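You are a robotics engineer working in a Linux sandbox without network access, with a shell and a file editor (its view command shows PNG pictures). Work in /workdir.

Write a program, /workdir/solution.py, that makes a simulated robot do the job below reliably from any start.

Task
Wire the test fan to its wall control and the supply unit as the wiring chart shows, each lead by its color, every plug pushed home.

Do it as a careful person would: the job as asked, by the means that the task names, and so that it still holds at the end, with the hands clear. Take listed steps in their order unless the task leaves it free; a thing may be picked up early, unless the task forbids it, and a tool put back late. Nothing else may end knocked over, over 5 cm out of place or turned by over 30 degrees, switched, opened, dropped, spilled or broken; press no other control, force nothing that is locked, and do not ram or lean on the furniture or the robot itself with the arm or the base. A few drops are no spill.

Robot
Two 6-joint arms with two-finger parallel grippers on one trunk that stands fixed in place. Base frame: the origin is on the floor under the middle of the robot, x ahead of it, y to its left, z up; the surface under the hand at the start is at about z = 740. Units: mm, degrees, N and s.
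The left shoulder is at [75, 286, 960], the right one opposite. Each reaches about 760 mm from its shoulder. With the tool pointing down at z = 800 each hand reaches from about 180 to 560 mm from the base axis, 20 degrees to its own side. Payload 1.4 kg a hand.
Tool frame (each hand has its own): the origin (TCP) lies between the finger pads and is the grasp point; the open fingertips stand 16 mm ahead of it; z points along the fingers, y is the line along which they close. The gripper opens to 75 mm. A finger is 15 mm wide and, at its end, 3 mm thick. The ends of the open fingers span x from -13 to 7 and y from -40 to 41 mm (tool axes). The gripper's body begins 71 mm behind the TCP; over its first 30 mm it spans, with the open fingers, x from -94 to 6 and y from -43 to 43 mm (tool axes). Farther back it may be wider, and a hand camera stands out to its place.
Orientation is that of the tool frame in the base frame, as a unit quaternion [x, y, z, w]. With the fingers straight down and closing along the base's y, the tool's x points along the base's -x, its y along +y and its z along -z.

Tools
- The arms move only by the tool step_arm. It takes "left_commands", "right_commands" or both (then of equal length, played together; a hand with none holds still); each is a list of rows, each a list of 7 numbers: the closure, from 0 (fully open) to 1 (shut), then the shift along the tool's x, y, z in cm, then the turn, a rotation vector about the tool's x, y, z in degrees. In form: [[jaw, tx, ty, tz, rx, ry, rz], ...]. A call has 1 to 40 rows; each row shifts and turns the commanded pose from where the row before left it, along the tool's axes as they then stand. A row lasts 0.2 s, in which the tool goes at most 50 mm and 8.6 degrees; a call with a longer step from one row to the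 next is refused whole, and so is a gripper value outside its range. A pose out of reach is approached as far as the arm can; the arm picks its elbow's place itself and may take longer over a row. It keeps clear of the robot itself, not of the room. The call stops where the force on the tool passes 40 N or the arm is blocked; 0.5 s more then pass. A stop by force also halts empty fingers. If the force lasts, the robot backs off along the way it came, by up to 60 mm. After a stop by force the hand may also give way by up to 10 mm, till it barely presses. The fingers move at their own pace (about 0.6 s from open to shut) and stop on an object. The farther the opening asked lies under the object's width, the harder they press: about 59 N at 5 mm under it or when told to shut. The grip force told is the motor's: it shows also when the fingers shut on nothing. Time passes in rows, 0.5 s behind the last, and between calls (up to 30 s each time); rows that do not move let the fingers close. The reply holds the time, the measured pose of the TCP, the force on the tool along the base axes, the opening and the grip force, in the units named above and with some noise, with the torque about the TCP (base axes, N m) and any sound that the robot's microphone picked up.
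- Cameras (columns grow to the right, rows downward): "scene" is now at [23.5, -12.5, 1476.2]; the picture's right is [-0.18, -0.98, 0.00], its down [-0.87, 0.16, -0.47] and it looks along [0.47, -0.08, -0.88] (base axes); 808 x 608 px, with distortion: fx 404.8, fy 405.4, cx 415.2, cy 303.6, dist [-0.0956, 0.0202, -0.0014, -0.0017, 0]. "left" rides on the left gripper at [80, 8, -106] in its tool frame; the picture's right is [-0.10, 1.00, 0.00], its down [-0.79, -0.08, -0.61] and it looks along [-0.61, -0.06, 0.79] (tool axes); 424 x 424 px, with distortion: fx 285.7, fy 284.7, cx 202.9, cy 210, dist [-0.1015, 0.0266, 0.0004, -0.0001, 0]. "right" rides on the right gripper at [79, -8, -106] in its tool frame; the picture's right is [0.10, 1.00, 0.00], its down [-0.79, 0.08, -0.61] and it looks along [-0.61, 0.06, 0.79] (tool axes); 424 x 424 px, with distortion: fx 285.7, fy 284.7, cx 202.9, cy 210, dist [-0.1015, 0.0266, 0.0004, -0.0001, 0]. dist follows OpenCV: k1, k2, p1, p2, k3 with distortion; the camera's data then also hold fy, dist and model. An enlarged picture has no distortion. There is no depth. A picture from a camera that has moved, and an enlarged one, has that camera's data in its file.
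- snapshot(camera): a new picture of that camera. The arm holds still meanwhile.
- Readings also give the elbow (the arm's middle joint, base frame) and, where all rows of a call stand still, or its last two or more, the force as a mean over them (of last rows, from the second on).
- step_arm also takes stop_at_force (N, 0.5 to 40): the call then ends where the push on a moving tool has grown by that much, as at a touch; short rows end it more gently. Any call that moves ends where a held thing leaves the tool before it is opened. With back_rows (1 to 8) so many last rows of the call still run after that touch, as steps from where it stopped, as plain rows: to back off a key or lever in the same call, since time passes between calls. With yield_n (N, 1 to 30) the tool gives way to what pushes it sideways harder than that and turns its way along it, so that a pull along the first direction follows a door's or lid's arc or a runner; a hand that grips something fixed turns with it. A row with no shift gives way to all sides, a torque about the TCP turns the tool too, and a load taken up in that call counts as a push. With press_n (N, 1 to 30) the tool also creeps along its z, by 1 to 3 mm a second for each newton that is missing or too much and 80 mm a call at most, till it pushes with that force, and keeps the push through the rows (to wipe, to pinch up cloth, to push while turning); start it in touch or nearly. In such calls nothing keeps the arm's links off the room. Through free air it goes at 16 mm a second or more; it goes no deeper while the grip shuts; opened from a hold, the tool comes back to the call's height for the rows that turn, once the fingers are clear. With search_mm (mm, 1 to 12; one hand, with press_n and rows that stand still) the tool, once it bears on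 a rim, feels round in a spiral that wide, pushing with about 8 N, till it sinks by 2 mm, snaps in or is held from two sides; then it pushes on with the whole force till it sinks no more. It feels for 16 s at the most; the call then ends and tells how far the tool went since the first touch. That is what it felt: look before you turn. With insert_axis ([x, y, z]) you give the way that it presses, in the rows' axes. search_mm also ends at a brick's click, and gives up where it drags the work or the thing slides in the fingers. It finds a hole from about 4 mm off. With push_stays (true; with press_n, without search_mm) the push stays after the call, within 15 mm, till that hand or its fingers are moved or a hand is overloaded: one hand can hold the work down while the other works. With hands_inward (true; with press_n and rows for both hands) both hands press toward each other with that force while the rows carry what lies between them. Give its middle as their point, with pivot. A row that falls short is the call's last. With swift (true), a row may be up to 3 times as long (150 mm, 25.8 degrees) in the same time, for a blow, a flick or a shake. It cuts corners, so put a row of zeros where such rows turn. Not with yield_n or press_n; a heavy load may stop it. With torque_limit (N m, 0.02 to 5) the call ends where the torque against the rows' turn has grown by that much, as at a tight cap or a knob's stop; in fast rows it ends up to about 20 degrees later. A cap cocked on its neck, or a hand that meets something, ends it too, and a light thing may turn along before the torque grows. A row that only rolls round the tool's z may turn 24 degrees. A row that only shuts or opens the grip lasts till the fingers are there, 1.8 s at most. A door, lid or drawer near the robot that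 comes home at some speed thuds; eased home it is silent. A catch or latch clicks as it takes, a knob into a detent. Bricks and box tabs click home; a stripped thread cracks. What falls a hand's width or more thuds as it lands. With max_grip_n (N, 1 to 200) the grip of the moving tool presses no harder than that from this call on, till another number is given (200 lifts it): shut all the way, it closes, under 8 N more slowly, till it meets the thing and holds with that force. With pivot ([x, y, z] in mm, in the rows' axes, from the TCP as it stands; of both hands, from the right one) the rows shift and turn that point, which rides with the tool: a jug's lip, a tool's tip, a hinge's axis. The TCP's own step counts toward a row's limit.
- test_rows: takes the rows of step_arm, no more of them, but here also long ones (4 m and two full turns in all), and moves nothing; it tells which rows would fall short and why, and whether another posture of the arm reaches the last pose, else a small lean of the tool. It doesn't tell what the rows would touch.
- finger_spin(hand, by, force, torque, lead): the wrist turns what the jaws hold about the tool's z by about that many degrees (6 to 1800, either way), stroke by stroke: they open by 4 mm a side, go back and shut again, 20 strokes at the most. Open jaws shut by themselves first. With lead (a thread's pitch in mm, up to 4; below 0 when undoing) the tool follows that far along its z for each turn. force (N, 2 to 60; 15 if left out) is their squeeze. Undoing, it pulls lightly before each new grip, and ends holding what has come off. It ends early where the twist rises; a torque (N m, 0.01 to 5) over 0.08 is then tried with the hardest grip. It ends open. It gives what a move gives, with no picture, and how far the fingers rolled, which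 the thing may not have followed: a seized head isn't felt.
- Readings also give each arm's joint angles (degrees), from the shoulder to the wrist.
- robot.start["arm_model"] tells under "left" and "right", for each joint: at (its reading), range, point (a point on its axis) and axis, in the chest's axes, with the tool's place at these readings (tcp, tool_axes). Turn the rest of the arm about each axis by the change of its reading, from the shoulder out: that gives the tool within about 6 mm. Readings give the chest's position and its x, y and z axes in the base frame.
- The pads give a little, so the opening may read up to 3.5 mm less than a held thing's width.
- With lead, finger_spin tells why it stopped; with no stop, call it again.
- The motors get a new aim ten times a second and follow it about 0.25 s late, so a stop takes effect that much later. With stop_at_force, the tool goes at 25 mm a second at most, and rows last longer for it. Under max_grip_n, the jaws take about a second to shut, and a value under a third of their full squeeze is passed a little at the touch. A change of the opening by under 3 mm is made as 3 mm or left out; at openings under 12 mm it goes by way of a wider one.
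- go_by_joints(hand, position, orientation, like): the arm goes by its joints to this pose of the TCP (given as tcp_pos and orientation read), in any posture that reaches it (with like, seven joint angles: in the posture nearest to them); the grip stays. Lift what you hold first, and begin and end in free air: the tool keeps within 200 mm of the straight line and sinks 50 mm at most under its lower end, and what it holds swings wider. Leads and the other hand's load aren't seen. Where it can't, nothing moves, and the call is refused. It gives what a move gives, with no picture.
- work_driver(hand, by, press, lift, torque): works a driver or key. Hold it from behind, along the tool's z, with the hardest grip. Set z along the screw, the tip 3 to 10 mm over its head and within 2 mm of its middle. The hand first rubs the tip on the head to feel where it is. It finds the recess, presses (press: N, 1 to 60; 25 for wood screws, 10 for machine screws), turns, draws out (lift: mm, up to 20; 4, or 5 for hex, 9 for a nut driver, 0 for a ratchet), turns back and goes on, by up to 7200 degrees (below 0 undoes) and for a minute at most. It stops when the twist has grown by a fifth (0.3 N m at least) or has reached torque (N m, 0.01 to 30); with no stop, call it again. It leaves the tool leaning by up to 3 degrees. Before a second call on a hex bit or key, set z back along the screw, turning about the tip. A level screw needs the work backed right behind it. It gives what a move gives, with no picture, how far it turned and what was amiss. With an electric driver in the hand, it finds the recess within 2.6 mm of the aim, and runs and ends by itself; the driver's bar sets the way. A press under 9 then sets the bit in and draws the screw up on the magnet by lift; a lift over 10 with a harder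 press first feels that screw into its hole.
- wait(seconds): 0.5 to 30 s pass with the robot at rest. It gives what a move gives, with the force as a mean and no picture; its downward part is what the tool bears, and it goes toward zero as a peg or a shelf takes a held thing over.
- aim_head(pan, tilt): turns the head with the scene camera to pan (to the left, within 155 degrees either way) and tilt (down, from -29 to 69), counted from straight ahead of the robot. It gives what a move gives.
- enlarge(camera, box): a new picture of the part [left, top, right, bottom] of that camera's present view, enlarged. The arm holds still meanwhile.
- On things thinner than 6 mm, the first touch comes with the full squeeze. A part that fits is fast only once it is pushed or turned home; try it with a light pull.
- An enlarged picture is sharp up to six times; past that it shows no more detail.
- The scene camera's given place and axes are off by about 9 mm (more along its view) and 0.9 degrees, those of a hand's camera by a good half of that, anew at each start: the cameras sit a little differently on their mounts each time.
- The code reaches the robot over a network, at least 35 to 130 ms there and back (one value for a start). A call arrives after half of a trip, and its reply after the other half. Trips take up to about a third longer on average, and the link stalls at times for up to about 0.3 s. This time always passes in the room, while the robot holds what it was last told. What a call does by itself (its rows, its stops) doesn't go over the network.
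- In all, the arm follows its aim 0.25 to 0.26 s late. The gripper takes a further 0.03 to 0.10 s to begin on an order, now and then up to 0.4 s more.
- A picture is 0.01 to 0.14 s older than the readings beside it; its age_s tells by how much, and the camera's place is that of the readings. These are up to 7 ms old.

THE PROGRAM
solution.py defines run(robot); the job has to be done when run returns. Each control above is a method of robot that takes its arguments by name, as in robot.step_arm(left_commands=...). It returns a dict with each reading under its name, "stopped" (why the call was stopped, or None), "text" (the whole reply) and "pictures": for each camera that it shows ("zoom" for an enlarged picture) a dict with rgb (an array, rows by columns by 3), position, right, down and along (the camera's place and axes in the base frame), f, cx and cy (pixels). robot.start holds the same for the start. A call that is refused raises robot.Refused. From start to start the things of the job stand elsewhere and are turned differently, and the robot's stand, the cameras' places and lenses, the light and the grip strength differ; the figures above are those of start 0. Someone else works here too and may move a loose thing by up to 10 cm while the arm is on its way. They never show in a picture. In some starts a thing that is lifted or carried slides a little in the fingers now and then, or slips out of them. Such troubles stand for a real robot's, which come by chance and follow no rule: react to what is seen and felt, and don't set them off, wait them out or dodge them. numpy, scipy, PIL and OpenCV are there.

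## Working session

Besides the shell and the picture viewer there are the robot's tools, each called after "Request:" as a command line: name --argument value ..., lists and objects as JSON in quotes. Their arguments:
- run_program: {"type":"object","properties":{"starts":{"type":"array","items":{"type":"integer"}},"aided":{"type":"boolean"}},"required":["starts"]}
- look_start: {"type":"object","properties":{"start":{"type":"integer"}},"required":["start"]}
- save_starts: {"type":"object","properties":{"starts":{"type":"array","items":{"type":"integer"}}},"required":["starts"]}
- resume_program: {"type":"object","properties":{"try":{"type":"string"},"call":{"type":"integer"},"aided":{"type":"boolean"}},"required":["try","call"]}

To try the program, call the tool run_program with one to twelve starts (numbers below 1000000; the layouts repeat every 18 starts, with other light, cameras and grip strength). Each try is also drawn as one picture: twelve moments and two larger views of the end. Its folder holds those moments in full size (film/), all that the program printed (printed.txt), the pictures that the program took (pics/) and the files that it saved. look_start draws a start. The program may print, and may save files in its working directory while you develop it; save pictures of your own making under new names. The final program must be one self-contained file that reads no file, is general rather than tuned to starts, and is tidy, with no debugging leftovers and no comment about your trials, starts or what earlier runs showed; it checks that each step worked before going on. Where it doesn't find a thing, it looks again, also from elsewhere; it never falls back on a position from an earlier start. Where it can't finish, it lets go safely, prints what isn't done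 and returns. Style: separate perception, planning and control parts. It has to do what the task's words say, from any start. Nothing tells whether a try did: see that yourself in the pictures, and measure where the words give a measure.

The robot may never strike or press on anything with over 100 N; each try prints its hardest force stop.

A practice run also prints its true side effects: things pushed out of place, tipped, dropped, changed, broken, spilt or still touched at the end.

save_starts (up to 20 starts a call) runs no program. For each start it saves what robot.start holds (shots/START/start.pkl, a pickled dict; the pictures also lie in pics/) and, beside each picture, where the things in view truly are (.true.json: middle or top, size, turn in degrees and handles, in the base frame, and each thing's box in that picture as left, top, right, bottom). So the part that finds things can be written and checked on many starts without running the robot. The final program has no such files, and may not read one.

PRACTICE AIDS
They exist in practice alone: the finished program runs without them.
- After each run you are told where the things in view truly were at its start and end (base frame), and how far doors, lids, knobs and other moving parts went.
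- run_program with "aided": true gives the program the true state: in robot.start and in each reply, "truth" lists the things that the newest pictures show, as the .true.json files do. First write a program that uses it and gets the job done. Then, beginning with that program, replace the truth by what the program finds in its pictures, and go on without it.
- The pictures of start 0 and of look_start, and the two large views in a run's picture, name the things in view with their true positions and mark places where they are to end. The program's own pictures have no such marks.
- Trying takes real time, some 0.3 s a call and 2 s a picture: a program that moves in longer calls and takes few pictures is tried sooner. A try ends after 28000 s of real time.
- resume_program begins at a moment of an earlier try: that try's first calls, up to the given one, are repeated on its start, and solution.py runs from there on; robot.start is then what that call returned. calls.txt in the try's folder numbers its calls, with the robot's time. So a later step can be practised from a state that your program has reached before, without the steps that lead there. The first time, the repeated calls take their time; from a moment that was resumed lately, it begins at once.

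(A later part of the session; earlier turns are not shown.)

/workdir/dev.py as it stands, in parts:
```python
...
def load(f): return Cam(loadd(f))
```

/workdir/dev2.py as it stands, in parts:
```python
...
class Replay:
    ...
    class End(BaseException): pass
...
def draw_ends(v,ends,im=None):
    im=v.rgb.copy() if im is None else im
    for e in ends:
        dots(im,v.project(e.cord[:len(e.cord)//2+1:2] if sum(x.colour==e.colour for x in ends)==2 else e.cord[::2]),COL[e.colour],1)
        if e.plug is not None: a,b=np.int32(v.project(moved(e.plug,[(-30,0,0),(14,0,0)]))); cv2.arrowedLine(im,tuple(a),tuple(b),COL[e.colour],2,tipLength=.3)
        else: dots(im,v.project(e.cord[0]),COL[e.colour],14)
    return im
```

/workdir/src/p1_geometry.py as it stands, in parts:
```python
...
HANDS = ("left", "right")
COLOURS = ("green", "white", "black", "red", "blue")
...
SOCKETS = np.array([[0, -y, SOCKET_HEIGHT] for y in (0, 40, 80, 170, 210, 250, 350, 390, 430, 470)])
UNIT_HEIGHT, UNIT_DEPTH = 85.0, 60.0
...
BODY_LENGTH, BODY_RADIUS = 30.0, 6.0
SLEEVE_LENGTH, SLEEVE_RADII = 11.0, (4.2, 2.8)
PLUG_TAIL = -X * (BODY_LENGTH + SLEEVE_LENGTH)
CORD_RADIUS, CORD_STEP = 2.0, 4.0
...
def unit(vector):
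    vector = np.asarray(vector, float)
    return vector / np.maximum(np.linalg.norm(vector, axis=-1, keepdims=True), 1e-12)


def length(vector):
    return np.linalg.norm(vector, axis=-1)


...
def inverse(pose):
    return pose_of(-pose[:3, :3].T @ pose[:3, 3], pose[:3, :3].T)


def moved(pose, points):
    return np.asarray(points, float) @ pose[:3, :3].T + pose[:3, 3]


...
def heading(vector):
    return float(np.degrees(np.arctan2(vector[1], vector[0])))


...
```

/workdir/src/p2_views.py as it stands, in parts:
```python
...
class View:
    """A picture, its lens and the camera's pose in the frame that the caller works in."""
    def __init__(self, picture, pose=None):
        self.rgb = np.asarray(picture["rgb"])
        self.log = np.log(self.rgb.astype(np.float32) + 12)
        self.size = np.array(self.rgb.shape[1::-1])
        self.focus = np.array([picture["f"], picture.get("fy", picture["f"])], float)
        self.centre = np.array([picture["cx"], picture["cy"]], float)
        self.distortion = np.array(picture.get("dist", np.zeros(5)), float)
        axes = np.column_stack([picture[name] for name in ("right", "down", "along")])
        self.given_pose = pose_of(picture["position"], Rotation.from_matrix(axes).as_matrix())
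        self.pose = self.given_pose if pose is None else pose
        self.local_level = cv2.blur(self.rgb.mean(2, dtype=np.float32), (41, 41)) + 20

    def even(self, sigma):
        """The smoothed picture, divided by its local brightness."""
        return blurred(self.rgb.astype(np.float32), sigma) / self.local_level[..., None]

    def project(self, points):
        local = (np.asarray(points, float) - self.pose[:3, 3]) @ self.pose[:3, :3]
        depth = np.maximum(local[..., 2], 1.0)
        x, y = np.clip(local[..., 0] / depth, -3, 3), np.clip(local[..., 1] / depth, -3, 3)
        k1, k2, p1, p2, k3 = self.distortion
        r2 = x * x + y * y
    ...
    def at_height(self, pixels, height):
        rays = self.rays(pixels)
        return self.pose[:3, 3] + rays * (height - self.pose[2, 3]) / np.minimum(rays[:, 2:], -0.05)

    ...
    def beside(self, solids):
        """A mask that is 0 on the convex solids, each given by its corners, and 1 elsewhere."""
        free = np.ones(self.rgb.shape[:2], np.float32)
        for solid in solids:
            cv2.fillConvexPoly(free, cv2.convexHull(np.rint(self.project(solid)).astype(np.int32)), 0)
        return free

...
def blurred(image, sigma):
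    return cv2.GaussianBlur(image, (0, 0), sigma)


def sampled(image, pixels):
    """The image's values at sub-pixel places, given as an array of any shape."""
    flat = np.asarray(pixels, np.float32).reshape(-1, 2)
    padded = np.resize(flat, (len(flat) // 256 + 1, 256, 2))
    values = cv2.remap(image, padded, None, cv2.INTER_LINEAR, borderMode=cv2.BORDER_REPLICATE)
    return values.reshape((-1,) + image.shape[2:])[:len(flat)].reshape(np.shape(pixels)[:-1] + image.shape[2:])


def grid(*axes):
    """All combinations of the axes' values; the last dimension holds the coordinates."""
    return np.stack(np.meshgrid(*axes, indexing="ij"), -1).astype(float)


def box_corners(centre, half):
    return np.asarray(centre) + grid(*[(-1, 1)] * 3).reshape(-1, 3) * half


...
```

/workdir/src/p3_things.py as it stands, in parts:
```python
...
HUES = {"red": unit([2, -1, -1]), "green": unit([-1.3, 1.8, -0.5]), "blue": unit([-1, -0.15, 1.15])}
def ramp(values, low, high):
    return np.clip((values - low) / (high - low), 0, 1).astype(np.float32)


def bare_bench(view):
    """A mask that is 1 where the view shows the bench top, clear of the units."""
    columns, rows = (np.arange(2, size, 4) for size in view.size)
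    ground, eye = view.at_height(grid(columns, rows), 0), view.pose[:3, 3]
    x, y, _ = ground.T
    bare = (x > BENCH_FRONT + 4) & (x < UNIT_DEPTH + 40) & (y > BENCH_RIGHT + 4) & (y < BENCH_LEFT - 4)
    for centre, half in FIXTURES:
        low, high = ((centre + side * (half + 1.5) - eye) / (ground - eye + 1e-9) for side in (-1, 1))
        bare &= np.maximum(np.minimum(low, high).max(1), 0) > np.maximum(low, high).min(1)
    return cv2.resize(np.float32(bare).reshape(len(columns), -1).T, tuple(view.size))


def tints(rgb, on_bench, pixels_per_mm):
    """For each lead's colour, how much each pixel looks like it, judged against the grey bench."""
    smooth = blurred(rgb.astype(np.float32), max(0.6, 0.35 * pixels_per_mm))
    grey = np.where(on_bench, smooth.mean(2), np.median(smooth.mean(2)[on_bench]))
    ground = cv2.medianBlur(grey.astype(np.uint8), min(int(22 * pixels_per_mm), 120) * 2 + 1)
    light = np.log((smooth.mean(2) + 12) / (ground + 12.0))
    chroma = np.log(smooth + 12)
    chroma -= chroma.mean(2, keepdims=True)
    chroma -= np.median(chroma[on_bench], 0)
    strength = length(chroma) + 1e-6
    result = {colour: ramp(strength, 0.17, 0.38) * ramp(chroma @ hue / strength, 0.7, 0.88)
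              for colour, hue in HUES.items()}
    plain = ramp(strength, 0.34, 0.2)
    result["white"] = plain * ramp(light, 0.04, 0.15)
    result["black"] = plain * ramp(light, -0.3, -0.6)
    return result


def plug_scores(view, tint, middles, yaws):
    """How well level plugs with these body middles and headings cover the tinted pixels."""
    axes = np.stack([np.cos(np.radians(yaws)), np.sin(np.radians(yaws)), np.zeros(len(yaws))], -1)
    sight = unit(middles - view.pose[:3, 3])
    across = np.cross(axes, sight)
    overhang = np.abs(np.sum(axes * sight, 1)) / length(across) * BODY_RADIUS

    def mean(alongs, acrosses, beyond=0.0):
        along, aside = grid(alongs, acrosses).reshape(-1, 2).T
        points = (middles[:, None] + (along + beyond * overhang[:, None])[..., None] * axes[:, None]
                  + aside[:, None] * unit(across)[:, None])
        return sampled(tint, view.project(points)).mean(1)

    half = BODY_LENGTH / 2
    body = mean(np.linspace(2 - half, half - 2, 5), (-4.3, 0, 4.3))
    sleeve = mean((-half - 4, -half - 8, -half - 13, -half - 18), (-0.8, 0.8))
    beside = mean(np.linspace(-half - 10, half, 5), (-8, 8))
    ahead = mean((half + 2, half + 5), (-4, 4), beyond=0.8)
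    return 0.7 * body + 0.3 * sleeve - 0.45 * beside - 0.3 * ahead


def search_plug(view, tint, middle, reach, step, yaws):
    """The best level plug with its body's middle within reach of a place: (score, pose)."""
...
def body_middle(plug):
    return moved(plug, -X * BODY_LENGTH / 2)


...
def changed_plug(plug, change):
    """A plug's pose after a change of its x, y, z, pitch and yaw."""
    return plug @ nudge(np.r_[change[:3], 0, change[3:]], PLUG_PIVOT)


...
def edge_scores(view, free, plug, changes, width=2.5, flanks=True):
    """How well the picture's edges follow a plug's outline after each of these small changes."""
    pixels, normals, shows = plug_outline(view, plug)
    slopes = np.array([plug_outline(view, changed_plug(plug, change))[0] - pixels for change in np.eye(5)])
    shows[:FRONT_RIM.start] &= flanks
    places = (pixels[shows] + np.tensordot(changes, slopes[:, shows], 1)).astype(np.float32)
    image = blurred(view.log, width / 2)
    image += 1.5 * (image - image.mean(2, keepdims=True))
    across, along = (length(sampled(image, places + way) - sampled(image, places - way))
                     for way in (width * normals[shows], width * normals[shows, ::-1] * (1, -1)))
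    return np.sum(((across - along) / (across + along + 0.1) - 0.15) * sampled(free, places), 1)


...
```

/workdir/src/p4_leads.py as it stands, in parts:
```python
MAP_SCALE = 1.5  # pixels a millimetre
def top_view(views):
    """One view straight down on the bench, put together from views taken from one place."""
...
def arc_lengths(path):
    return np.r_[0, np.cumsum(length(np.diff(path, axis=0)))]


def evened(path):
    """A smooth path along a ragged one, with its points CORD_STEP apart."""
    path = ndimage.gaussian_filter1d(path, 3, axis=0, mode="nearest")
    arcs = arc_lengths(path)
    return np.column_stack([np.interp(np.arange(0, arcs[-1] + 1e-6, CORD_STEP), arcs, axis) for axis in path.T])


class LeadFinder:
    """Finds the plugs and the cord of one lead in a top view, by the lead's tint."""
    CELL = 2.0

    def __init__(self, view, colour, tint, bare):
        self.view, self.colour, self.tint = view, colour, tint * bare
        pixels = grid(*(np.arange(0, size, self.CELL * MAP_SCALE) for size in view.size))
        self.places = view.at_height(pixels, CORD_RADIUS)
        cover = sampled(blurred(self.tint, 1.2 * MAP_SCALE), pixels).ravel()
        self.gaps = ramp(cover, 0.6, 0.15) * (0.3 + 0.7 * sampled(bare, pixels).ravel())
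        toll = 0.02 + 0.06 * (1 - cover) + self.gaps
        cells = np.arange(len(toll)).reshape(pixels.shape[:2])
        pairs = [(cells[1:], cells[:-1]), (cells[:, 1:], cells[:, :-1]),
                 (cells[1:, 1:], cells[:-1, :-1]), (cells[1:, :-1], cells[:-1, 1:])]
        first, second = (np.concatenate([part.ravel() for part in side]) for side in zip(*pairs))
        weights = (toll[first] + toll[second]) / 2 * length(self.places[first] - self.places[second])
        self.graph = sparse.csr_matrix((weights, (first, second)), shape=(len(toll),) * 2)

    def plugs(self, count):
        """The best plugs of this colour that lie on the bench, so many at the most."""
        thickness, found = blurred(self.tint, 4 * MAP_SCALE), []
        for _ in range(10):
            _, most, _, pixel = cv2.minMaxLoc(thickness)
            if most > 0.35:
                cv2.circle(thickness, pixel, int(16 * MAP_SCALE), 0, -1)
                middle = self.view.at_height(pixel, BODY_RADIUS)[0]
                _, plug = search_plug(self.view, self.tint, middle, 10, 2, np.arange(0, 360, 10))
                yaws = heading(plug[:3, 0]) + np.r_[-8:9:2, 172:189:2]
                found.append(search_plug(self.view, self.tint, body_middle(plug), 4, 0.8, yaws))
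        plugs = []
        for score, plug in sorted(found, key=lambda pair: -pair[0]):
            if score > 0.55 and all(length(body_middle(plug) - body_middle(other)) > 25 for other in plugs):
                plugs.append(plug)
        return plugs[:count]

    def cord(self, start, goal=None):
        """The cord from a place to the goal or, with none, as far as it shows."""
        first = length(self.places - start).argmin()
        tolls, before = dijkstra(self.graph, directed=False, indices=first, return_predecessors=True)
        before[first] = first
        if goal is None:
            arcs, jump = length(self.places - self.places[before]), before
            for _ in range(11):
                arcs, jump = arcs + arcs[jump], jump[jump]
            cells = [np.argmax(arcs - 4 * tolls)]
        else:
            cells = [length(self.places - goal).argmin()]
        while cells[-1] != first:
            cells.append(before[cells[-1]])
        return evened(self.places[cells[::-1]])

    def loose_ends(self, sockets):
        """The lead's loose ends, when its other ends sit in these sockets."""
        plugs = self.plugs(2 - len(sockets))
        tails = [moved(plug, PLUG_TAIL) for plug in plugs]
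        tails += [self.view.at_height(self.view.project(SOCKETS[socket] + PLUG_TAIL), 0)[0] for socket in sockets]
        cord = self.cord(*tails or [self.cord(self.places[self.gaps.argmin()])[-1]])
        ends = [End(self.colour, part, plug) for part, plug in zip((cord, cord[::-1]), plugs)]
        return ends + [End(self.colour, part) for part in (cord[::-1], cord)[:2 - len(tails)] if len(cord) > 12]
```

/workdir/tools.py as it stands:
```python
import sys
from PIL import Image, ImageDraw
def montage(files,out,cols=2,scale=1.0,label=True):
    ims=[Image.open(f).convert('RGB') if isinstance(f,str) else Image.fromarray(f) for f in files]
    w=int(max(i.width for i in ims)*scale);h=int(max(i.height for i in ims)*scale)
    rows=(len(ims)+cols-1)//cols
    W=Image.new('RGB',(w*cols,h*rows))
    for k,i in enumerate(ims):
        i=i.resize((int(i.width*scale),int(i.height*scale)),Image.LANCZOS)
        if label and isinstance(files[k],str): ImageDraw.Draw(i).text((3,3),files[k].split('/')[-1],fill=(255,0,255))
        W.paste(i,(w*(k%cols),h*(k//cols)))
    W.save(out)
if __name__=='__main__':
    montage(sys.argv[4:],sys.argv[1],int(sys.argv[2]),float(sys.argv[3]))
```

View /workdir/pics/m.png

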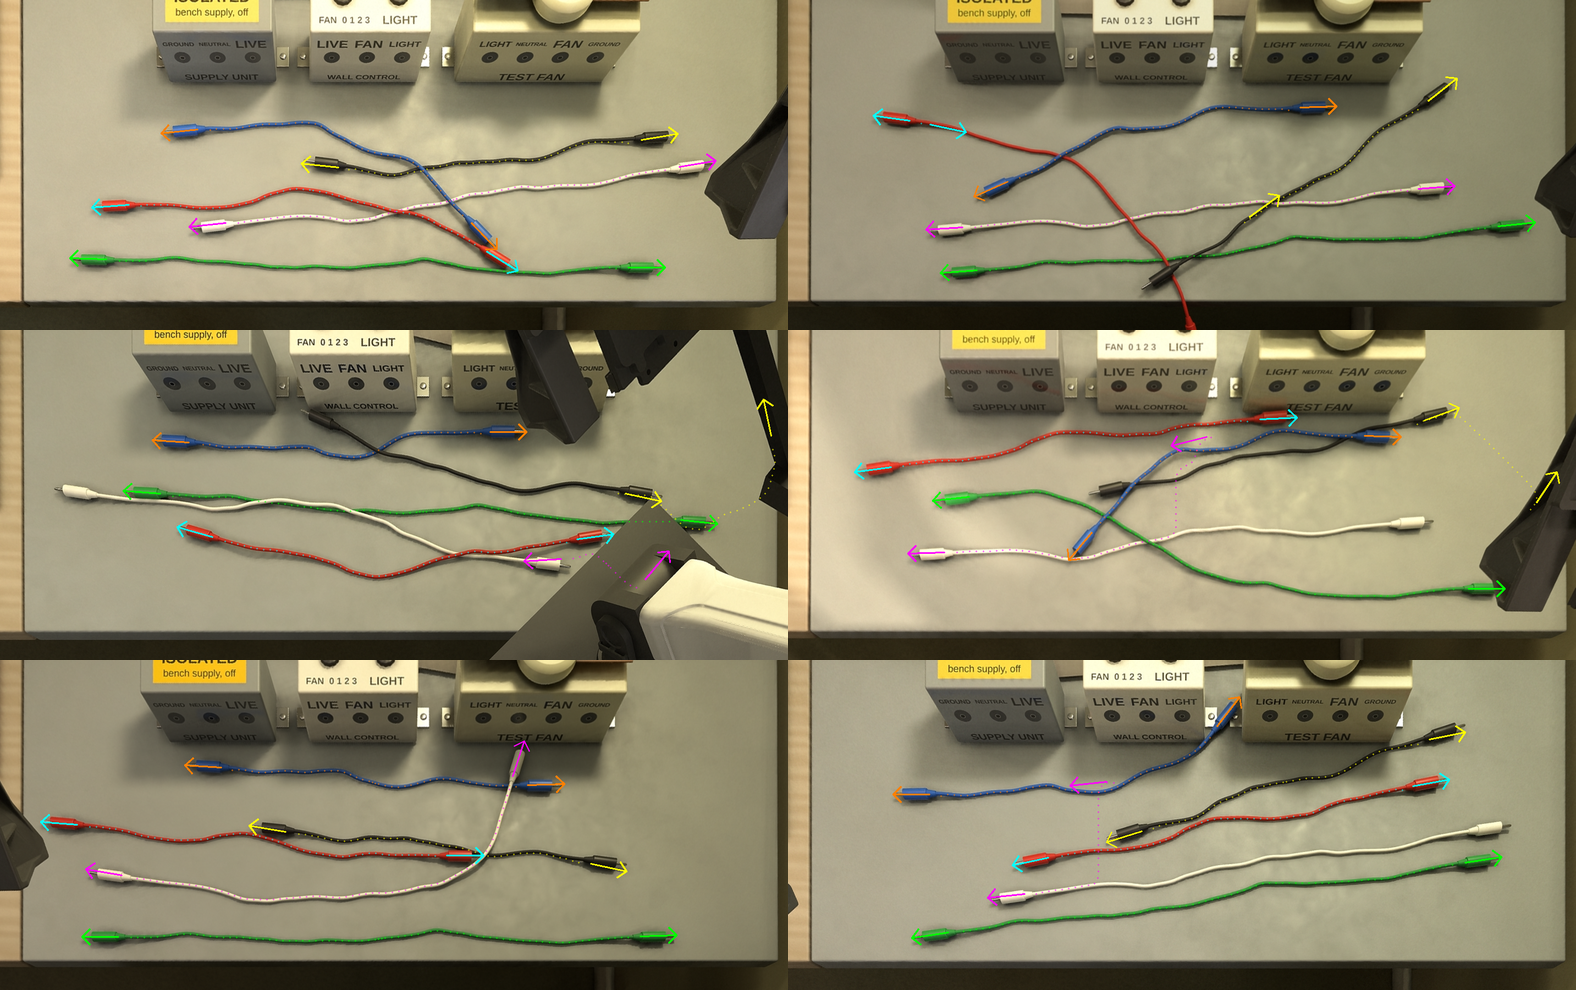

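```bash
cd /workdir && cat > /tmp/b.py <<'EOF'
exec(open('/workdir/dev2.py').read())
ims=[]
for s in(27,34,22,19):
    S=pickle.load(open(f'/workdir/runs/013_start{s}/survey.pkl','rb')); v=top_view([View(p,S['pose']) for p in S['pics']])
    bare=bare_bench(v)>.5
    g=np.log(blurred(v.rgb.astype(np.float32),.7).mean(2)+12)
    k=cv2.getStructuringElement(cv2.MORPH_ELLIPSE,(35,35))
    t=time.time()
    hi=cv2.morphologyEx(cv2.morphologyEx(g,cv2.MORPH_CLOSE,k),cv2.MORPH_OPEN,k)
    lo=cv2.morphologyEx(cv2.morphologyEx(g,cv2.MORPH_OPEN,k),cv2.MORPH_CLOSE,k)
    print(time.time()-t)
    L=g-hi
    ims.append(np.uint8(np.stack([ramp(L,0,.3),ramp(L,-.4,-1.1),ramp(L,-.4,-1.1)*0+~bare*.4],-1)*255))
montage(ims,'/workdir/pics/m.png',2,.55)
EOF
python3 /tmp/b.py
```

```text
0.3231797218322754
0.315263032913208
0.31502437591552734
0.3167080879211426
```

View /workdir/pics/m.png

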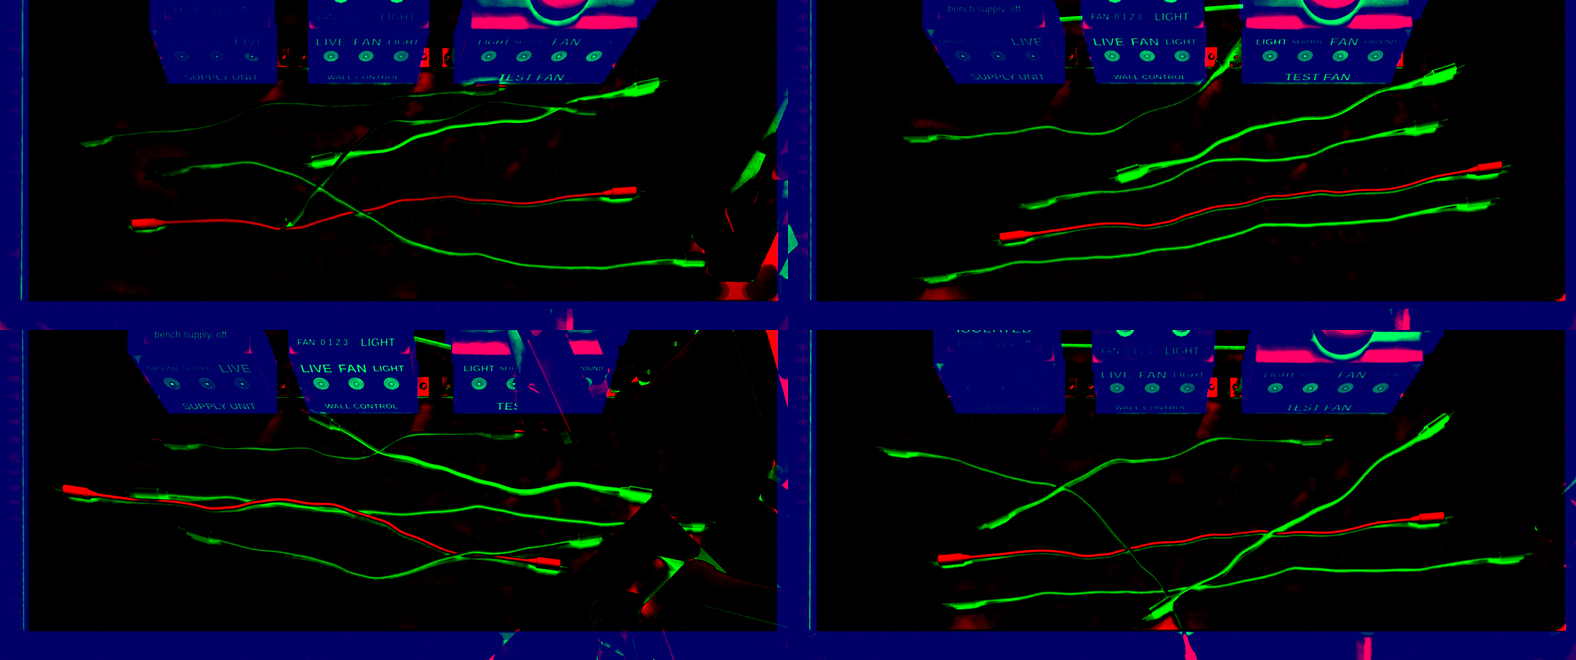

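```bash
cd /workdir && python3 - <<'EOF'
p='/workdir/src/p3_things.py'; s=open(p).read()
old=s[s.index('def tints'):s.index('def plug_scores')]
new='''def disc(diameter):
    return cv2.getStructuringElement(cv2.MORPH_ELLIPSE, (int(diameter) // 2 * 2 + 1,) * 2)


def tints(rgb, on_bench, pixels_per_mm):
    """For each lead's colour, how much each pixel looks like it, judged against the grey bench."""
    smooth = blurred(rgb.astype(np.float32), max(0.6, 0.35 * pixels_per_mm))
    grey, chroma = np.log(smooth.mean(2) + 12), np.log(smooth + 12)
    ground = cv2.resize(grey, None, fx=0.8 / pixels_per_mm, fy=0.8 / pixels_per_mm, interpolation=cv2.INTER_AREA)
    ground = cv2.morphologyEx(cv2.morphologyEx(ground, cv2.MORPH_CLOSE, disc(21)), cv2.MORPH_OPEN, disc(21))
    light = grey - cv2.resize(ground, grey.shape[::-1])
    chroma -= chroma.mean(2, keepdims=True)
    chroma -= np.median(chroma[on_bench | ~on_bench.any()], 0)
    strength = length(chroma) + 1e-6
    result = {colour: ramp(strength, 0.17, 0.38) * ramp(chroma @ hue / strength, 0.7, 0.88)
              for colour, hue in HUES.items()}
    plain = ramp(strength, 0.34, 0.2)
    result["white"] = plain * ramp(light, 0.03, 0.2)
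    shadows = cv2.dilate(ramp(np.max(list(result.values()), 0), 0.6, 1), disc(13 * pixels_per_mm))
    result["black"] = plain * ramp(light, -0.25, -0.6) * (1 - 0.7 * shadows)
    return result


'''
s=s.replace(old,new)
s=s.replace('''    body = mean(np.linspace(2 - half, half - 2, 5), (-4.3, 0, 4.3))
''','''    stripes = [mean(np.linspace(2 - half, half - 2, 5), [aside]) for aside in (-4.5, 0, 4.5)]
    body = (np.mean(stripes, 0) + np.minimum(stripes[0], stripes[2])) / 2
''')
s=s.replace("(x < UNIT_DEPTH + 40) &","(x < UNIT_DEPTH) &")
open(p,'w').write(s)
p='/workdir/src/p4_leads.py'; s=open(p).read()
s=s[:s.index('class LeadFinder')]+'''class LeadFinder:
    """Finds the plugs and the cord of one lead in a top view, by the lead's tint.

    Where the bench doesn't show, the cord may go on unseen.
    """
    CELL = 2.0

    def __init__(self, view, colour, tint, bench_shows):
        self.view, self.colour, self.tint = view, colour, tint
        pixels = grid(*(np.arange(0, size, self.CELL * MAP_SCALE) for size in view.size))
        self.places = view.at_height(pixels, CORD_RADIUS)
        self.cover = sampled(blurred(tint, 1.2 * MAP_SCALE), pixels).ravel()
        toll = 0.08 - 0.06 * self.cover + ramp(self.cover, 0.6, 0.2) * (0.25 + 0.75 * sampled(bench_shows, pixels).ravel())
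        cells = np.arange(len(toll)).reshape(pixels.shape[:2])
        pairs = [(cells[1:], cells[:-1]), (cells[:, 1:], cells[:, :-1]),
                 (cells[1:, 1:], cells[:-1, :-1]), (cells[1:, :-1], cells[:-1, 1:])]
        first, second = (np.concatenate([part.ravel() for part in side]) for side in zip(*pairs))
        weights = (toll[first] + toll[second]) / 2 * length(self.places[first] - self.places[second])
        self.graph = sparse.csr_matrix((weights, (first, second)), shape=(len(toll),) * 2)
        self.plugs = self.likely_plugs()

    def cell(self, place):
        return length(self.places - place).argmin()

    def likely_plugs(self):
        """(worth, cell of the tail, pose) of what looks like a plug, each way round."""
        thickness, plugs = blurred(self.tint, 4 * MAP_SCALE), []
        while len(plugs) < 40 and thickness.max() > 0.35:
            pixel = cv2.minMaxLoc(thickness)[3]
            cv2.circle(thickness, pixel, int(16 * MAP_SCALE), 0, -1)
            middle = self.view.at_height(pixel, BODY_RADIUS)[0]
            _, rough = search_plug(self.view, self.tint, middle, 10, 2.5, np.arange(0, 360, 12))
            for flip in (0, 180):
                yaws = heading(rough[:3, 0]) + flip + np.arange(-8, 9, 2)
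                plugs.append(search_plug(self.view, self.tint, body_middle(rough), 4, 1, yaws))
        return [(400 * (score - 0.45), self.cell(moved(plug, PLUG_TAIL)), plug) for score, plug in plugs if score > 0.45]

    def follow(self, first):
        """Follow the cord from a cell to its far end: (worth, cord, the plug there or None)."""
        tolls, before = dijkstra(self.graph, directed=False, indices=first, return_predecessors=True)
        before[first] = first
        arcs, jump = length(self.places - self.places[before]), before
        for doubling in range(11):
            arcs, jump = arcs + arcs[jump], jump[jump]
            if doubling == 2:
                ways = unit(self.places - self.places[jump])
        worths = arcs - 4 * tolls
        ends = [(worths[cell] + worth + BODY_LENGTH + SLEEVE_LENGTH, cell, plug)
                for worth, cell, plug in self.plugs if ways[cell] @ plug[:3, 0] > 0.3 and arcs[cell] > 60]
        worth, cell, plug = max(ends + [(worths.max(), worths.argmax(), None)], key=lambda end: end[0])
        cells = [cell]
        while cells[-1] != first:
            cells.append(before[cells[-1]])
        return worth, evened(self.places[cells[::-1]]), plug

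    def other_end(self, socket):
        """The loose end of the lead that sits in this socket, as a list of one or none."""
        tail = self.view.at_height(self.view.project(SOCKETS[socket] + PLUG_TAIL), CORD_RADIUS)[0]
        worth, cord, plug = self.follow(self.cell(tail))
        return [End(self.colour, cord[::-1], plug)] if worth > 60 else []

    def both_ends(self):
        """The two ends of a loose lead, or none if it doesn't show."""
        seeds = [cell for _, cell, _ in sorted(self.plugs, key=lambda plug: -plug[0])[:3]] or [self.cover.argmax()]
        _, cord, first = max(map(self.follow, seeds), key=lambda way: way[0])
        worth, cord, second = self.follow(self.cell(cord[-1]))
        return [End(self.colour, cord, first), End(self.colour, cord[::-1], second)] if worth > 100 else []


def loose_ends(view, unhidden, seated):
    """The loose ends of all leads in a top view; seated gives the colour in each filled socket."""
    bare = bare_bench(view) * unhidden * view.rgb.any(2)
    shades, ends = tints(view.rgb, bare > 0.5, MAP_SCALE), []
    for colour in COLOURS:
        sockets = [socket for socket in seated if seated[socket] == colour]
        if len(sockets) < 2:
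            others = np.max([shades[other] for other in COLOURS if other != colour], 0)
            finder = LeadFinder(view, colour, shades[colour] * bare, bare * (1 - others))
            ends += finder.other_end(*sockets) if sockets else finder.both_ends()
    return ends


'''
open(p,'w').write(s)
EOF
cat > /tmp/a.py <<'EOF'
exec(open('/workdir/dev2.py').read())
ims=[]; out={}
D=[(d[-2:],pickle.load(open(d+'/survey.pkl','rb'))) for d in sorted(glob.glob('/workdir/runs/013_*'))]
for n,S in D:
    t=time.time(); v=top_view([View(p,S['pose']) for p in S['pics']])
    un=v.beside([moved(S['base'],box_corners((0,0,900),(165,412,12)))]+[moved(S['base']@S['heels'][h],box_corners((85,0,-130),(50,50,50))) for h in HANDS])
    ends=loose_ends(v,un,{}); out[int(n)-18]=(S['base'],ends)
    errs=[];A=[];B=[]
    for e in ends:
        if e.plug is None: print('missing',e.colour); continue
        c=moved(inverse(S['base'])@e.plug,-X*13.5); tt=[np.array(x['centre']) for x in S['truth'] if x['name']==e.colour+' lead plug']
        errs.append(min((c-x for x in tt),key=length))
    errs=np.array(errs); print(n,len(ends),'%.1fs'%(time.time()-t),np.median(errs,0),length(errs-np.median(errs,0)).round(0),[int(arc_lengths(e.cord)[-1]) for e in ends[::2]])
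    ims.append(draw_ends(v,ends))
montage([ims[i] for i in(1,4,7,10)],'/workdir/pics/m.png',2,.55)
EOF
python3 /tmp/a.py
```

```text
18 10 2.6s [12.   -4.27 16.8 ] [5. 5. 5. 1. 8. 2. 5. 2. 4. 2.] [599, 523, 335, 415, 339]
missing red
19 10 2.4s [-5.16  0.4  19.09] [ 2.  6.  2.  2. 81.  4.  4.  2.  4.] [599, 523, 259, 399, 339]
20 10 2.5s [ 9.57  3.97 10.31] [2. 3. 3. 5. 7. 4. 2. 3. 2. 3.] [599, 523, 331, 419, 339]
21 8 2.5s [7.11 5.76 5.82] [5. 1. 4. 4. 4. 3. 3. 3.] [599, 335, 419, 339]
missing green
22 10 2.4s [7.44 7.99 0.81] [ 3.  9.  3. 28.  1.  7.  2.  3.  5.] [535, 531, 311, 419, 343]
24 10 2.4s [18.61 -0.4   2.09] [3. 2. 4. 1. 4. 5. 4. 3. 3. 1.] [595, 519, 335, 415, 339]
27 10 2.6s [4.95 1.29 1.7 ] [7. 8. 7. 7. 5. 7. 9. 4. 4. 6.] [595, 519, 347, 419, 339]
29 8 2.5s [-2.46  5.05 -5.93] [3. 3. 6. 3. 1. 4. 4. 2.] [599, 331, 419, 339]
30 10 2.5s [ 14.03  -2.48 -12.15] [2. 2. 0. 4. 4. 4. 1. 3. 1. 1.] [599, 519, 331, 415, 343]
31 10 2.5s [ -4.05 -17.31  -3.11] [ 4.  6.  6.  1.  7. 10.  5.  2.  3.  4.] [599, 519, 335, 419, 343]
33 10 2.3s [ 14.25  -0.33 -17.19] [ 8.  5. 10.  3.  4.  9.  6.  4.  7.  3.] [595, 523, 323, 419, 335]
34 10 2.4s [-12.22 -10.63   5.33] [12.  7.  2. 12.  5.  8.  4. 10.  8.  5.] [599, 523, 343, 423, 339]
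```

View /workdir/pics/m.png

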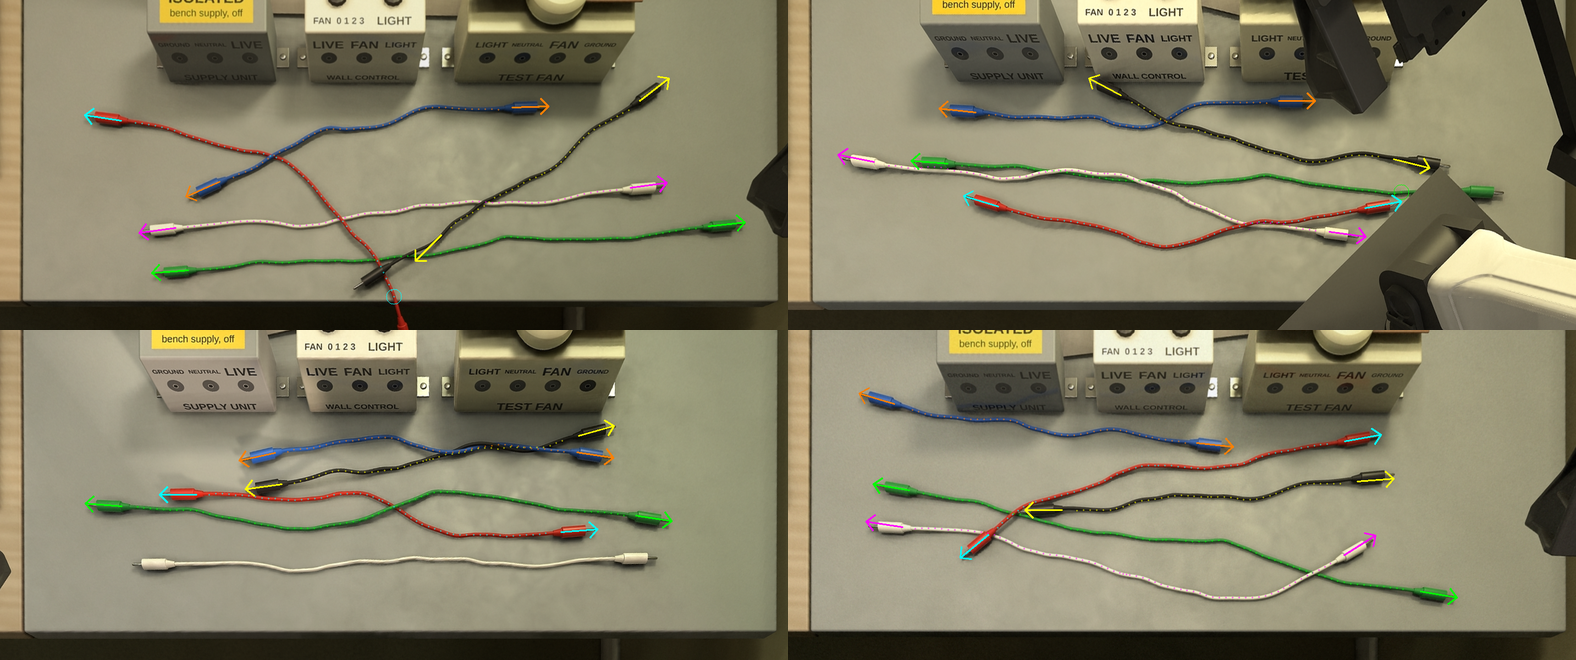

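```bash
cd /workdir && cat > /tmp/b.py <<'EOF'
exec(open('/workdir/dev2.py').read())
ims=[];b=[];c=[]
for s,(x,y) in((19,(385,270)),(33,(255,180)),(29,(560,110)),(20,(265,160)),(34,(345,170)),(22,(320,88))):
    S=pickle.load(open(f'/workdir/runs/013_start{s}/survey.pkl','rb')); v=top_view([View(p,S['pose']) for p in S['pics']])
    bare=bare_bench(v)>.5; T=tints(v.rgb,bare,MAP_SCALE); x,y=int(x/.55),int(y/.55); sl=np.s_[y-50:y+50,x-75:x+75]
    g=np.log(blurred(v.rgb.astype(np.float32),.6).max(2)+12); k=disc(39); L=g-cv2.morphologyEx(cv2.morphologyEx(g,cv2.MORPH_CLOSE,k),cv2.MORPH_OPEN,k)
    ims.append(v.rgb[sl]); b.append(np.uint8(np.dstack([T['black'][sl]]*3)*255)); c.append(cv2.applyColorMap(np.uint8(ramp(L[sl],0,-1.5)*255),cv2.COLORMAP_JET)[...,::-1].copy())
montage(ims+b+c,'/workdir/pics/m.png',6,1.7)
EOF
python3 /tmp/b.py
```

```text
(no output)
```

View /workdir/pics/m.png

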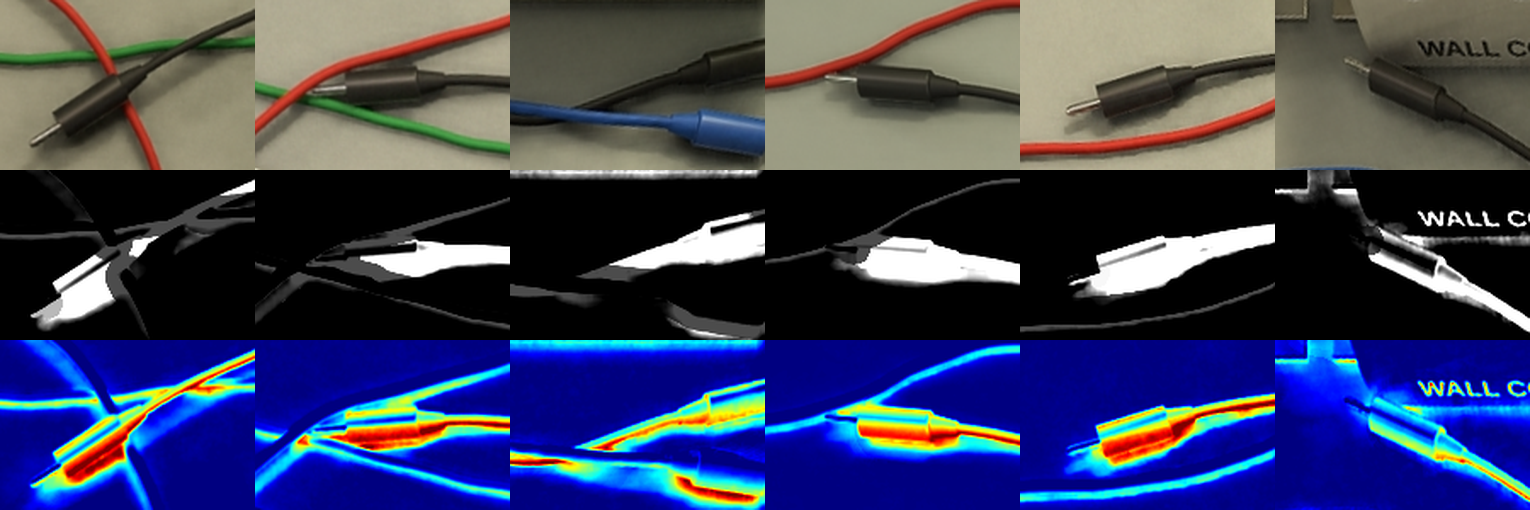

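```bash
cd /workdir && python3 - <<'EOF'
p='/workdir/src/p3_things.py'; s=open(p).read()
s=s.replace('''    shadows = cv2.dilate(ramp(np.max(list(result.values()), 0), 0.6, 1), disc(13 * pixels_per_mm))
    result["black"] = plain * ramp(light, -0.25, -0.6) * (1 - 0.7 * shadows)
''','''    shadows = cv2.dilate(ramp(np.max(list(result.values()), 0), 0.6, 1), disc(7 * pixels_per_mm))
    dark = plain * ramp(light + 0.35 * shadows, -0.3, -0.7)
    result["black"] = cv2.morphologyEx(dark, cv2.MORPH_CLOSE, disc(4.5 * pixels_per_mm))  # across its gloss
''')
s=s.replace('''    return np.sum(((across - along) / (across + along + 0.1) - 0.15) * sampled(free, places), 1)
''','''    return np.sum(((across - along) / (across + along + 0.1) - 0.15) * sampled(free, places), 1)
''')
s=s.replace('''    image = blurred(view.log, width / 2)
    image += 1.5 * (image - image.mean(2, keepdims=True))
''','''    image = view.vivid(width / 2)
''')
open(p,'w').write(s)
p='/workdir/src/p2_views.py'; s=open(p).read()
s=s.replace('''(41, 41)) + 20

''','''(41, 41)) + 20
        self.vivids = {}

    def vivid(self, sigma):
        """The smoothed logarithm of the picture, with its colours enhanced."""
        if sigma not in self.vivids:
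            image = blurred(self.log, sigma)
            self.vivids[sigma] = image + 1.5 * (image - image.mean(2, keepdims=True))
        return self.vivids[sigma]

''')
open(p,'w').write(s)
p='/workdir/src/p4_leads.py'; s=open(p).read()
old=s[s.index('    def likely_plugs'):s.index('    def follow')]
new='''    def likely_plugs(self):
        """(worth, cell of the tail, pose) of what has a plug's tint and outline, each way round."""
        view, thickness, plugs = self.view, blurred(self.tint, 4 * MAP_SCALE), []
        changes = grid(np.arange(-9, 9.1), np.arange(-3, 3.1, 0.75), [0], [0], np.arange(-9, 10, 3)).reshape(-1, 5)
        everywhere = view.beside([])
        while len(plugs) < 40 and thickness.max() > 0.3:
            pixel = cv2.minMaxLoc(thickness)[3]
            cv2.circle(thickness, pixel, int(16 * MAP_SCALE), 0, -1)
            middle = view.at_height(pixel, BODY_RADIUS)[0]
            _, rough = search_plug(view, self.tint, middle, 10, 2.5, np.arange(0, 360, 10))
            for flip in (0, 180):
                yaws = heading(rough[:3, 0]) + flip + np.arange(-8, 9, 4)
                score, plug = search_plug(view, self.tint, body_middle(rough), 4, 1, yaws)
                edges = edge_scores(view, everywhere, plug, changes, 1.5)
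                plugs.append((200 * score + 6 * edges.max() - 220, changed_plug(plug, changes[edges.argmax()])))
                DBG.append((self.colour,score,edges.max(),plugs[-1][1]))
        return [(worth, self.cell(moved(plug, PLUG_TAIL)), plug) for worth, plug in plugs if worth > 0]

'''
s=s.replace(old,new).replace("ramp(self.cover, 0.6, 0.2)","ramp(self.cover, 0.4, 0.15)")
open(p,'w').write(s)
EOF
sed -i 's/^ims=\[\]; out={}/ims=[]; out={}; DBG=[]/; s/(0,0,900),(165,412,12)/(0,0,914),(157,393,5)/' /tmp/a.py
python3 - <<'EOF'
s=open('/tmp/a.py').read()
s=s.replace("    ims.append(draw_ends","""    for col in('white','black','red'):
        T=[];F=[];R=[]
        for c,sc,ed,p in DBG:
            if c!=col: continue
            m=[e.plug[:3,0]@p[:3,0] for e in ends if e.colour==c and e.plug is not None and length(body_middle(e.plug)-body_middle(p))<9]
            (F if not m else T if m[0]>0 else R).append((round(float(sc),2),int(ed)))
        key=lambda a:-200*a[0]-6*a[1]
        print('    ',col,sorted(set(T),key=key)[:3],'rev',sorted(R,key=key)[:1],'false',sorted(F,key=key)[:1])
    DBG.clear()
    ims.append(draw_ends""")
open('/tmp/a.py','w').write(s)
EOF
python3 /tmp/a.py
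```

```text
missing white
18 10 4.4s [12.49 -3.62 16.43] [5. 5. 4. 5. 3. 5. 2. 5. 1.] [595, 559, 335, 419, 335]
     white [(0.58, 24), (0.51, 14)] rev [(0.35, 20)] false [(0.62, 13)]
     black [(0.86, 18), (0.87, 16), (0.85, 14)] rev [(0.69, 13)] false [(0.82, 14)]
     red [(1.0, 19), (1.0, 18), (1.0, 11)] rev [(0.72, 18)] false [(0.61, 0)]
missing white
missing black
missing red
19 10 4.0s [-8.15  1.84 19.1 ] [5. 3. 2. 2. 6. 1. 4.] [595, 563, 387, 399, 339]
     white [(0.52, 21)] rev [(0.28, 15)] false [(0.57, 15)]
     black [(0.92, 24), (0.91, 24)] rev [(0.63, 22)] false [(0.81, 15)]
     red [(1.0, 21)] rev [(0.73, 21)] false [(0.73, 3)]
missing white
missing black
20 10 4.0s [ 9.56  4.34 10.32] [3. 4. 3. 1. 2. 2. 2. 2.] [595, 559, 491, 419, 339]
     white [(0.52, 20)] rev [(0.28, 17)] false [(0.55, 17)]
     black [(0.88, 11), (0.85, 11), (0.75, 9)] rev [(0.73, 10)] false [(0.95, 14)]
     red [(1.0, 22), (0.87, 22), (1.0, 17)] rev [(0.74, 21)] false [(0.67, 4)]
21 8 4.1s [8.75 6.43 5.82] [4. 2. 3. 1. 3. 2. 3. 1.] [595, 339, 419, 335]
     white [] rev [] false [(0.81, 10)]
     black [(0.88, 11), (0.9, 10), (0.88, 9)] rev [(0.69, 13)] false [(0.69, 6)]
     red [(1.0, 22), (1.0, 21), (0.79, 22)] rev [(0.75, 23)] false [(0.71, -1)]
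missing green
missing white
missing black
missing black
22 10 4.1s [6.34 8.27 1.95] [1. 4. 7. 1. 6. 1.] [547, 559, 707, 419, 339]
     white [(0.61, 19), (0.49, 12)] rev [(0.38, 20)] false [(0.71, 8)]
     black [] rev [] false [(0.61, 15)]
     red [(1.0, 31), (1.0, 30), (0.77, 31)] rev [(0.76, 30)] false [(0.67, 9)]
missing white
missing white
24 10 4.1s [19.16 -1.32  2.09] [4. 1. 2. 2. 3. 1. 2. 1.] [595, 603, 339, 427, 339]
     white [] rev [] false [(0.51, 16)]
     black [(0.93, 13), (0.78, 18), (0.92, 13)] rev [(0.58, 15)] false [(0.39, 16)]
     red [(1.0, 21), (0.77, 21), (0.89, 14)] rev [(0.74, 22)] false [(0.67, 2)]
missing white
missing white
missing black
27 10 4.2s [7.13 2.48 3.71] [ 9.  7.  4. 11.  2.  7.  2.] [599, 603, 387, 415, 339]
     white [] rev [] false [(0.5, 19)]
     black [(0.87, 22), (0.87, 21)] rev [(0.59, 18)] false [(0.91, 14)]
     red [(1.0, 20), (0.88, 17), (0.85, 16)] rev [(0.73, 19)] false [(0.7, 0)]
missing white
missing white
29 10 4.2s [-1.81  6.1  -5.93] [2. 4. 2. 4. 3. 2. 3. 2.] [591, 603, 339, 419, 335]
     white [] rev [] false [(0.75, 10)]
     black [(0.86, 17), (0.89, 15), (0.9, 9)] rev [(0.75, 18)] false [(0.63, 2)]
     red [(1.0, 20), (1.0, 19), (1.0, 18)] rev [(0.74, 19)] false [(0.43, 6)]
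missing white
missing black
30 10 4.2s [ 14.95  -3.14 -12.15] [4. 1. 1. 1. 2. 1. 0. 3.] [595, 563, 387, 419, 335]
     white [(0.6, 19), (0.57, 18)] rev [(0.39, 18)] false [(0.71, 13)]
     black [(0.81, 17), (0.78, 14)] rev [(0.52, 13)] false [(0.84, 8)]
     red [(1.0, 26), (0.94, 26), (1.0, 14)] rev [(0.74, 25)] false [(0.63, 9)]
missing white
31 10 4.1s [ -5.18 -16.43  -2.01] [6. 4. 4. 4. 3. 1. 7. 5. 2.] [599, 559, 335, 419, 339]
     white [(0.94, 22), (0.9, 22), (0.37, 14)] rev [(0.65, 22)] false [(0.56, 18)]
     black [(0.89, 17), (0.89, 16), (0.77, 15)] rev [(0.62, 18)] false [(0.49, 8)]
     red [(1.0, 29), (1.0, 28), (1.0, 6)] rev [(0.75, 28)] false [(0.75, 9)]
missing white
missing black
33 10 3.9s [ 18.86   0.29 -15.87] [10.  4.  1.  3.  7.  2.  1. 12.] [599, 563, 579, 423, 339]
     white [(0.59, 20)] rev [(0.39, 20)] false [(0.54, 14)]
     black [(0.9, 18), (0.87, 18), (0.81, 16)] rev [(0.67, 19)] false [(0.8, 3)]
     red [(1.0, 22), (1.0, 21), (0.9, 21)] rev [(0.75, 22)] false [(0.68, 4)]
missing white
missing white
34 10 4.2s [-12.19  -9.     5.32] [ 7. 12. 10.  5. 10.  3.  4.  8.] [595, 603, 339, 419, 339]
     white [] rev [] false [(0.48, 19)]
     black [(0.83, 20), (0.78, 18), (0.86, 14)] rev [(0.72, 15)] false [(0.52, 11)]
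     red [(1.0, 22), (1.0, 19), (0.53, 13)] rev [(0.75, 22)] false [(0.7, 5)]
```

```bash
cd /workdir && sed -i 's/for aside in (-4.5, 0, 4.5)\]/for aside in (-3.6, 0, 3.6)]/' src/p3_things.py && sed -i 's/np.arange(-3, 3.1, 0.75)/np.arange(-4.5, 4.6, 0.75)/; s/6 \* edges.max() - 220/6 * edges.max() - 160/' src/p4_leads.py && sed -i "s/for col in('white','black','red')/for col in('white','black')/; s/for i in(1,4,7,10)/for i in(2,4,8,10)/" /tmp/a.py && python3 /tmp/a.py
```

```text
18 10 5.2s [13.1  -3.83 16.8 ] [6. 4. 5. 3. 6. 2. 4. 2. 4. 2.] [595, 515, 335, 419, 339]
     white [(0.87, 25), (0.92, 13), (0.76, 16)] rev [(0.63, 22)] false [(0.66, 9)]
     black [(0.87, 18), (0.88, 17), (0.86, 14)] rev [(0.7, 10)] false [(0.86, 14)]
missing red
19 10 4.8s [-7.13  1.07 19.1 ] [4. 3. 3. 4. 7. 3. 5. 2. 4.] [599, 519, 339, 399, 339]
     white [(0.74, 20), (0.74, 19), (0.82, 16)] rev [(0.49, 20)] false [(0.63, 15)]
     black [(0.97, 25), (0.95, 25), (0.94, 23)] rev [(0.63, 22)] false [(0.87, 15)]
20 10 4.6s [ 9.65  4.34 10.32] [4. 3. 3. 3. 2. 1. 2. 2. 1. 2.] [595, 519, 339, 419, 339]
     white [(0.82, 19), (0.83, 17), (0.81, 17)] rev [(0.59, 19)] false [(0.69, 10)]
     black [(0.95, 13), (0.94, 13), (0.84, 11)] rev [(0.61, 14)] false [(0.81, 1)]
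21 10 4.3s [8.31 6.43 5.82] [4. 2. 5. 3. 4. 1. 3. 2. 3. 2.] [599, 519, 339, 419, 339]
     white [(0.88, 17), (0.76, 16), (0.73, 16)] rev [(0.65, 17)] false [(0.79, 10)]
     black [(0.9, 10), (0.88, 9), (0.87, 9)] rev [(0.8, 6)] false [(0.76, 7)]
missing green
missing white
missing black
22 10 4.3s [6.97 8.24 1.91] [1. 4. 3. 7. 2. 6. 1.] [547, 559, 663, 419, 339]
     white [(0.9, 19), (0.81, 21), (0.44, 8)] rev [(0.63, 19)] false [(0.65, 9)]
     black [(0.62, 15)] rev [(0.38, 15)] false [(0.85, -6)]
24 10 4.3s [19.15 -2.02  2.09] [4. 1. 2. 4. 1. 3. 1. 2. 1. 3.] [595, 515, 339, 423, 339]
     white [(0.85, 18), (0.74, 16), (0.73, 15)] rev [(0.6, 18)] false [(0.65, 9)]
     black [(0.9, 14), (0.92, 13), (0.84, 15)] rev [(0.58, 14)] false [(0.79, -1)]
27 10 4.4s [6.1  2.36 1.73] [8. 7. 5. 9. 2. 6. 9. 3. 5. 5.] [599, 519, 339, 419, 339]
     white [(0.75, 18), (0.87, 13), (0.81, 13)] rev [(0.63, 13)] false [(0.54, 13)]
     black [(0.87, 22), (0.65, 8), (0.64, 3)] rev [(0.59, 18)] false [(0.91, 14)]
29 10 4.1s [-1.88  6.19 -5.93] [2. 4. 5. 2. 2. 3. 3. 2. 3. 2.] [595, 515, 339, 419, 339]
     white [(0.87, 16), (0.79, 17), (0.72, 14)] rev [(0.65, 16)] false [(0.7, 10)]
     black [(0.9, 17), (0.89, 16), (0.84, 8)] rev [(0.76, 18)] false [(0.76, 2)]
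30 10 4.2s [ 14.46  -2.09 -12.15] [3. 2. 2. 3. 2. 1. 1. 2. 1. 1.] [595, 515, 335, 419, 335]
     white [(0.91, 19), (0.78, 19), (0.69, 16)] rev [(0.66, 19)] false [(0.69, 14)]
     black [(0.79, 16), (0.84, 13), (0.85, 9)] rev [(0.55, 13)] false [(0.47, 11)]
31 10 4.2s [ -4.06 -17.17  -3.14] [4. 6. 4. 4. 2. 5. 2. 5. 3. 3.] [599, 515, 335, 419, 339]
     white [(0.99, 22), (0.97, 22), (0.87, 19)] rev [(0.69, 22)] false [(0.79, 10)]
     black [(0.9, 16), (0.77, 15)] rev [(0.6, 15)] false [(0.77, 3)]
missing black
33 10 4.1s [ 17.62   0.29 -16.29] [ 8.  5.  3.  9.  4.  6.  4.  1. 11.] [599, 519, 579, 419, 339]
     white [(0.83, 22), (0.82, 22), (0.79, 17)] rev [(0.64, 20)] false [(0.64, 13)]
     black [(0.9, 17), (0.82, 16)] rev [(0.56, 15)] false [(0.79, 3)]
34 10 4.3s [-11.21  -8.83   5.3 ] [11.  8. 12.  6. 10.  2.  9.  4.  9.  3.] [595, 519, 339, 419, 339]
     white [(0.89, 16), (0.85, 15), (0.67, 19)] rev [(0.62, 15)] false [(0.51, 8)]
     black [(0.82, 19), (0.83, 18), (0.88, 14)] rev [(0.53, 17)] false [(0.85, 9)]
```

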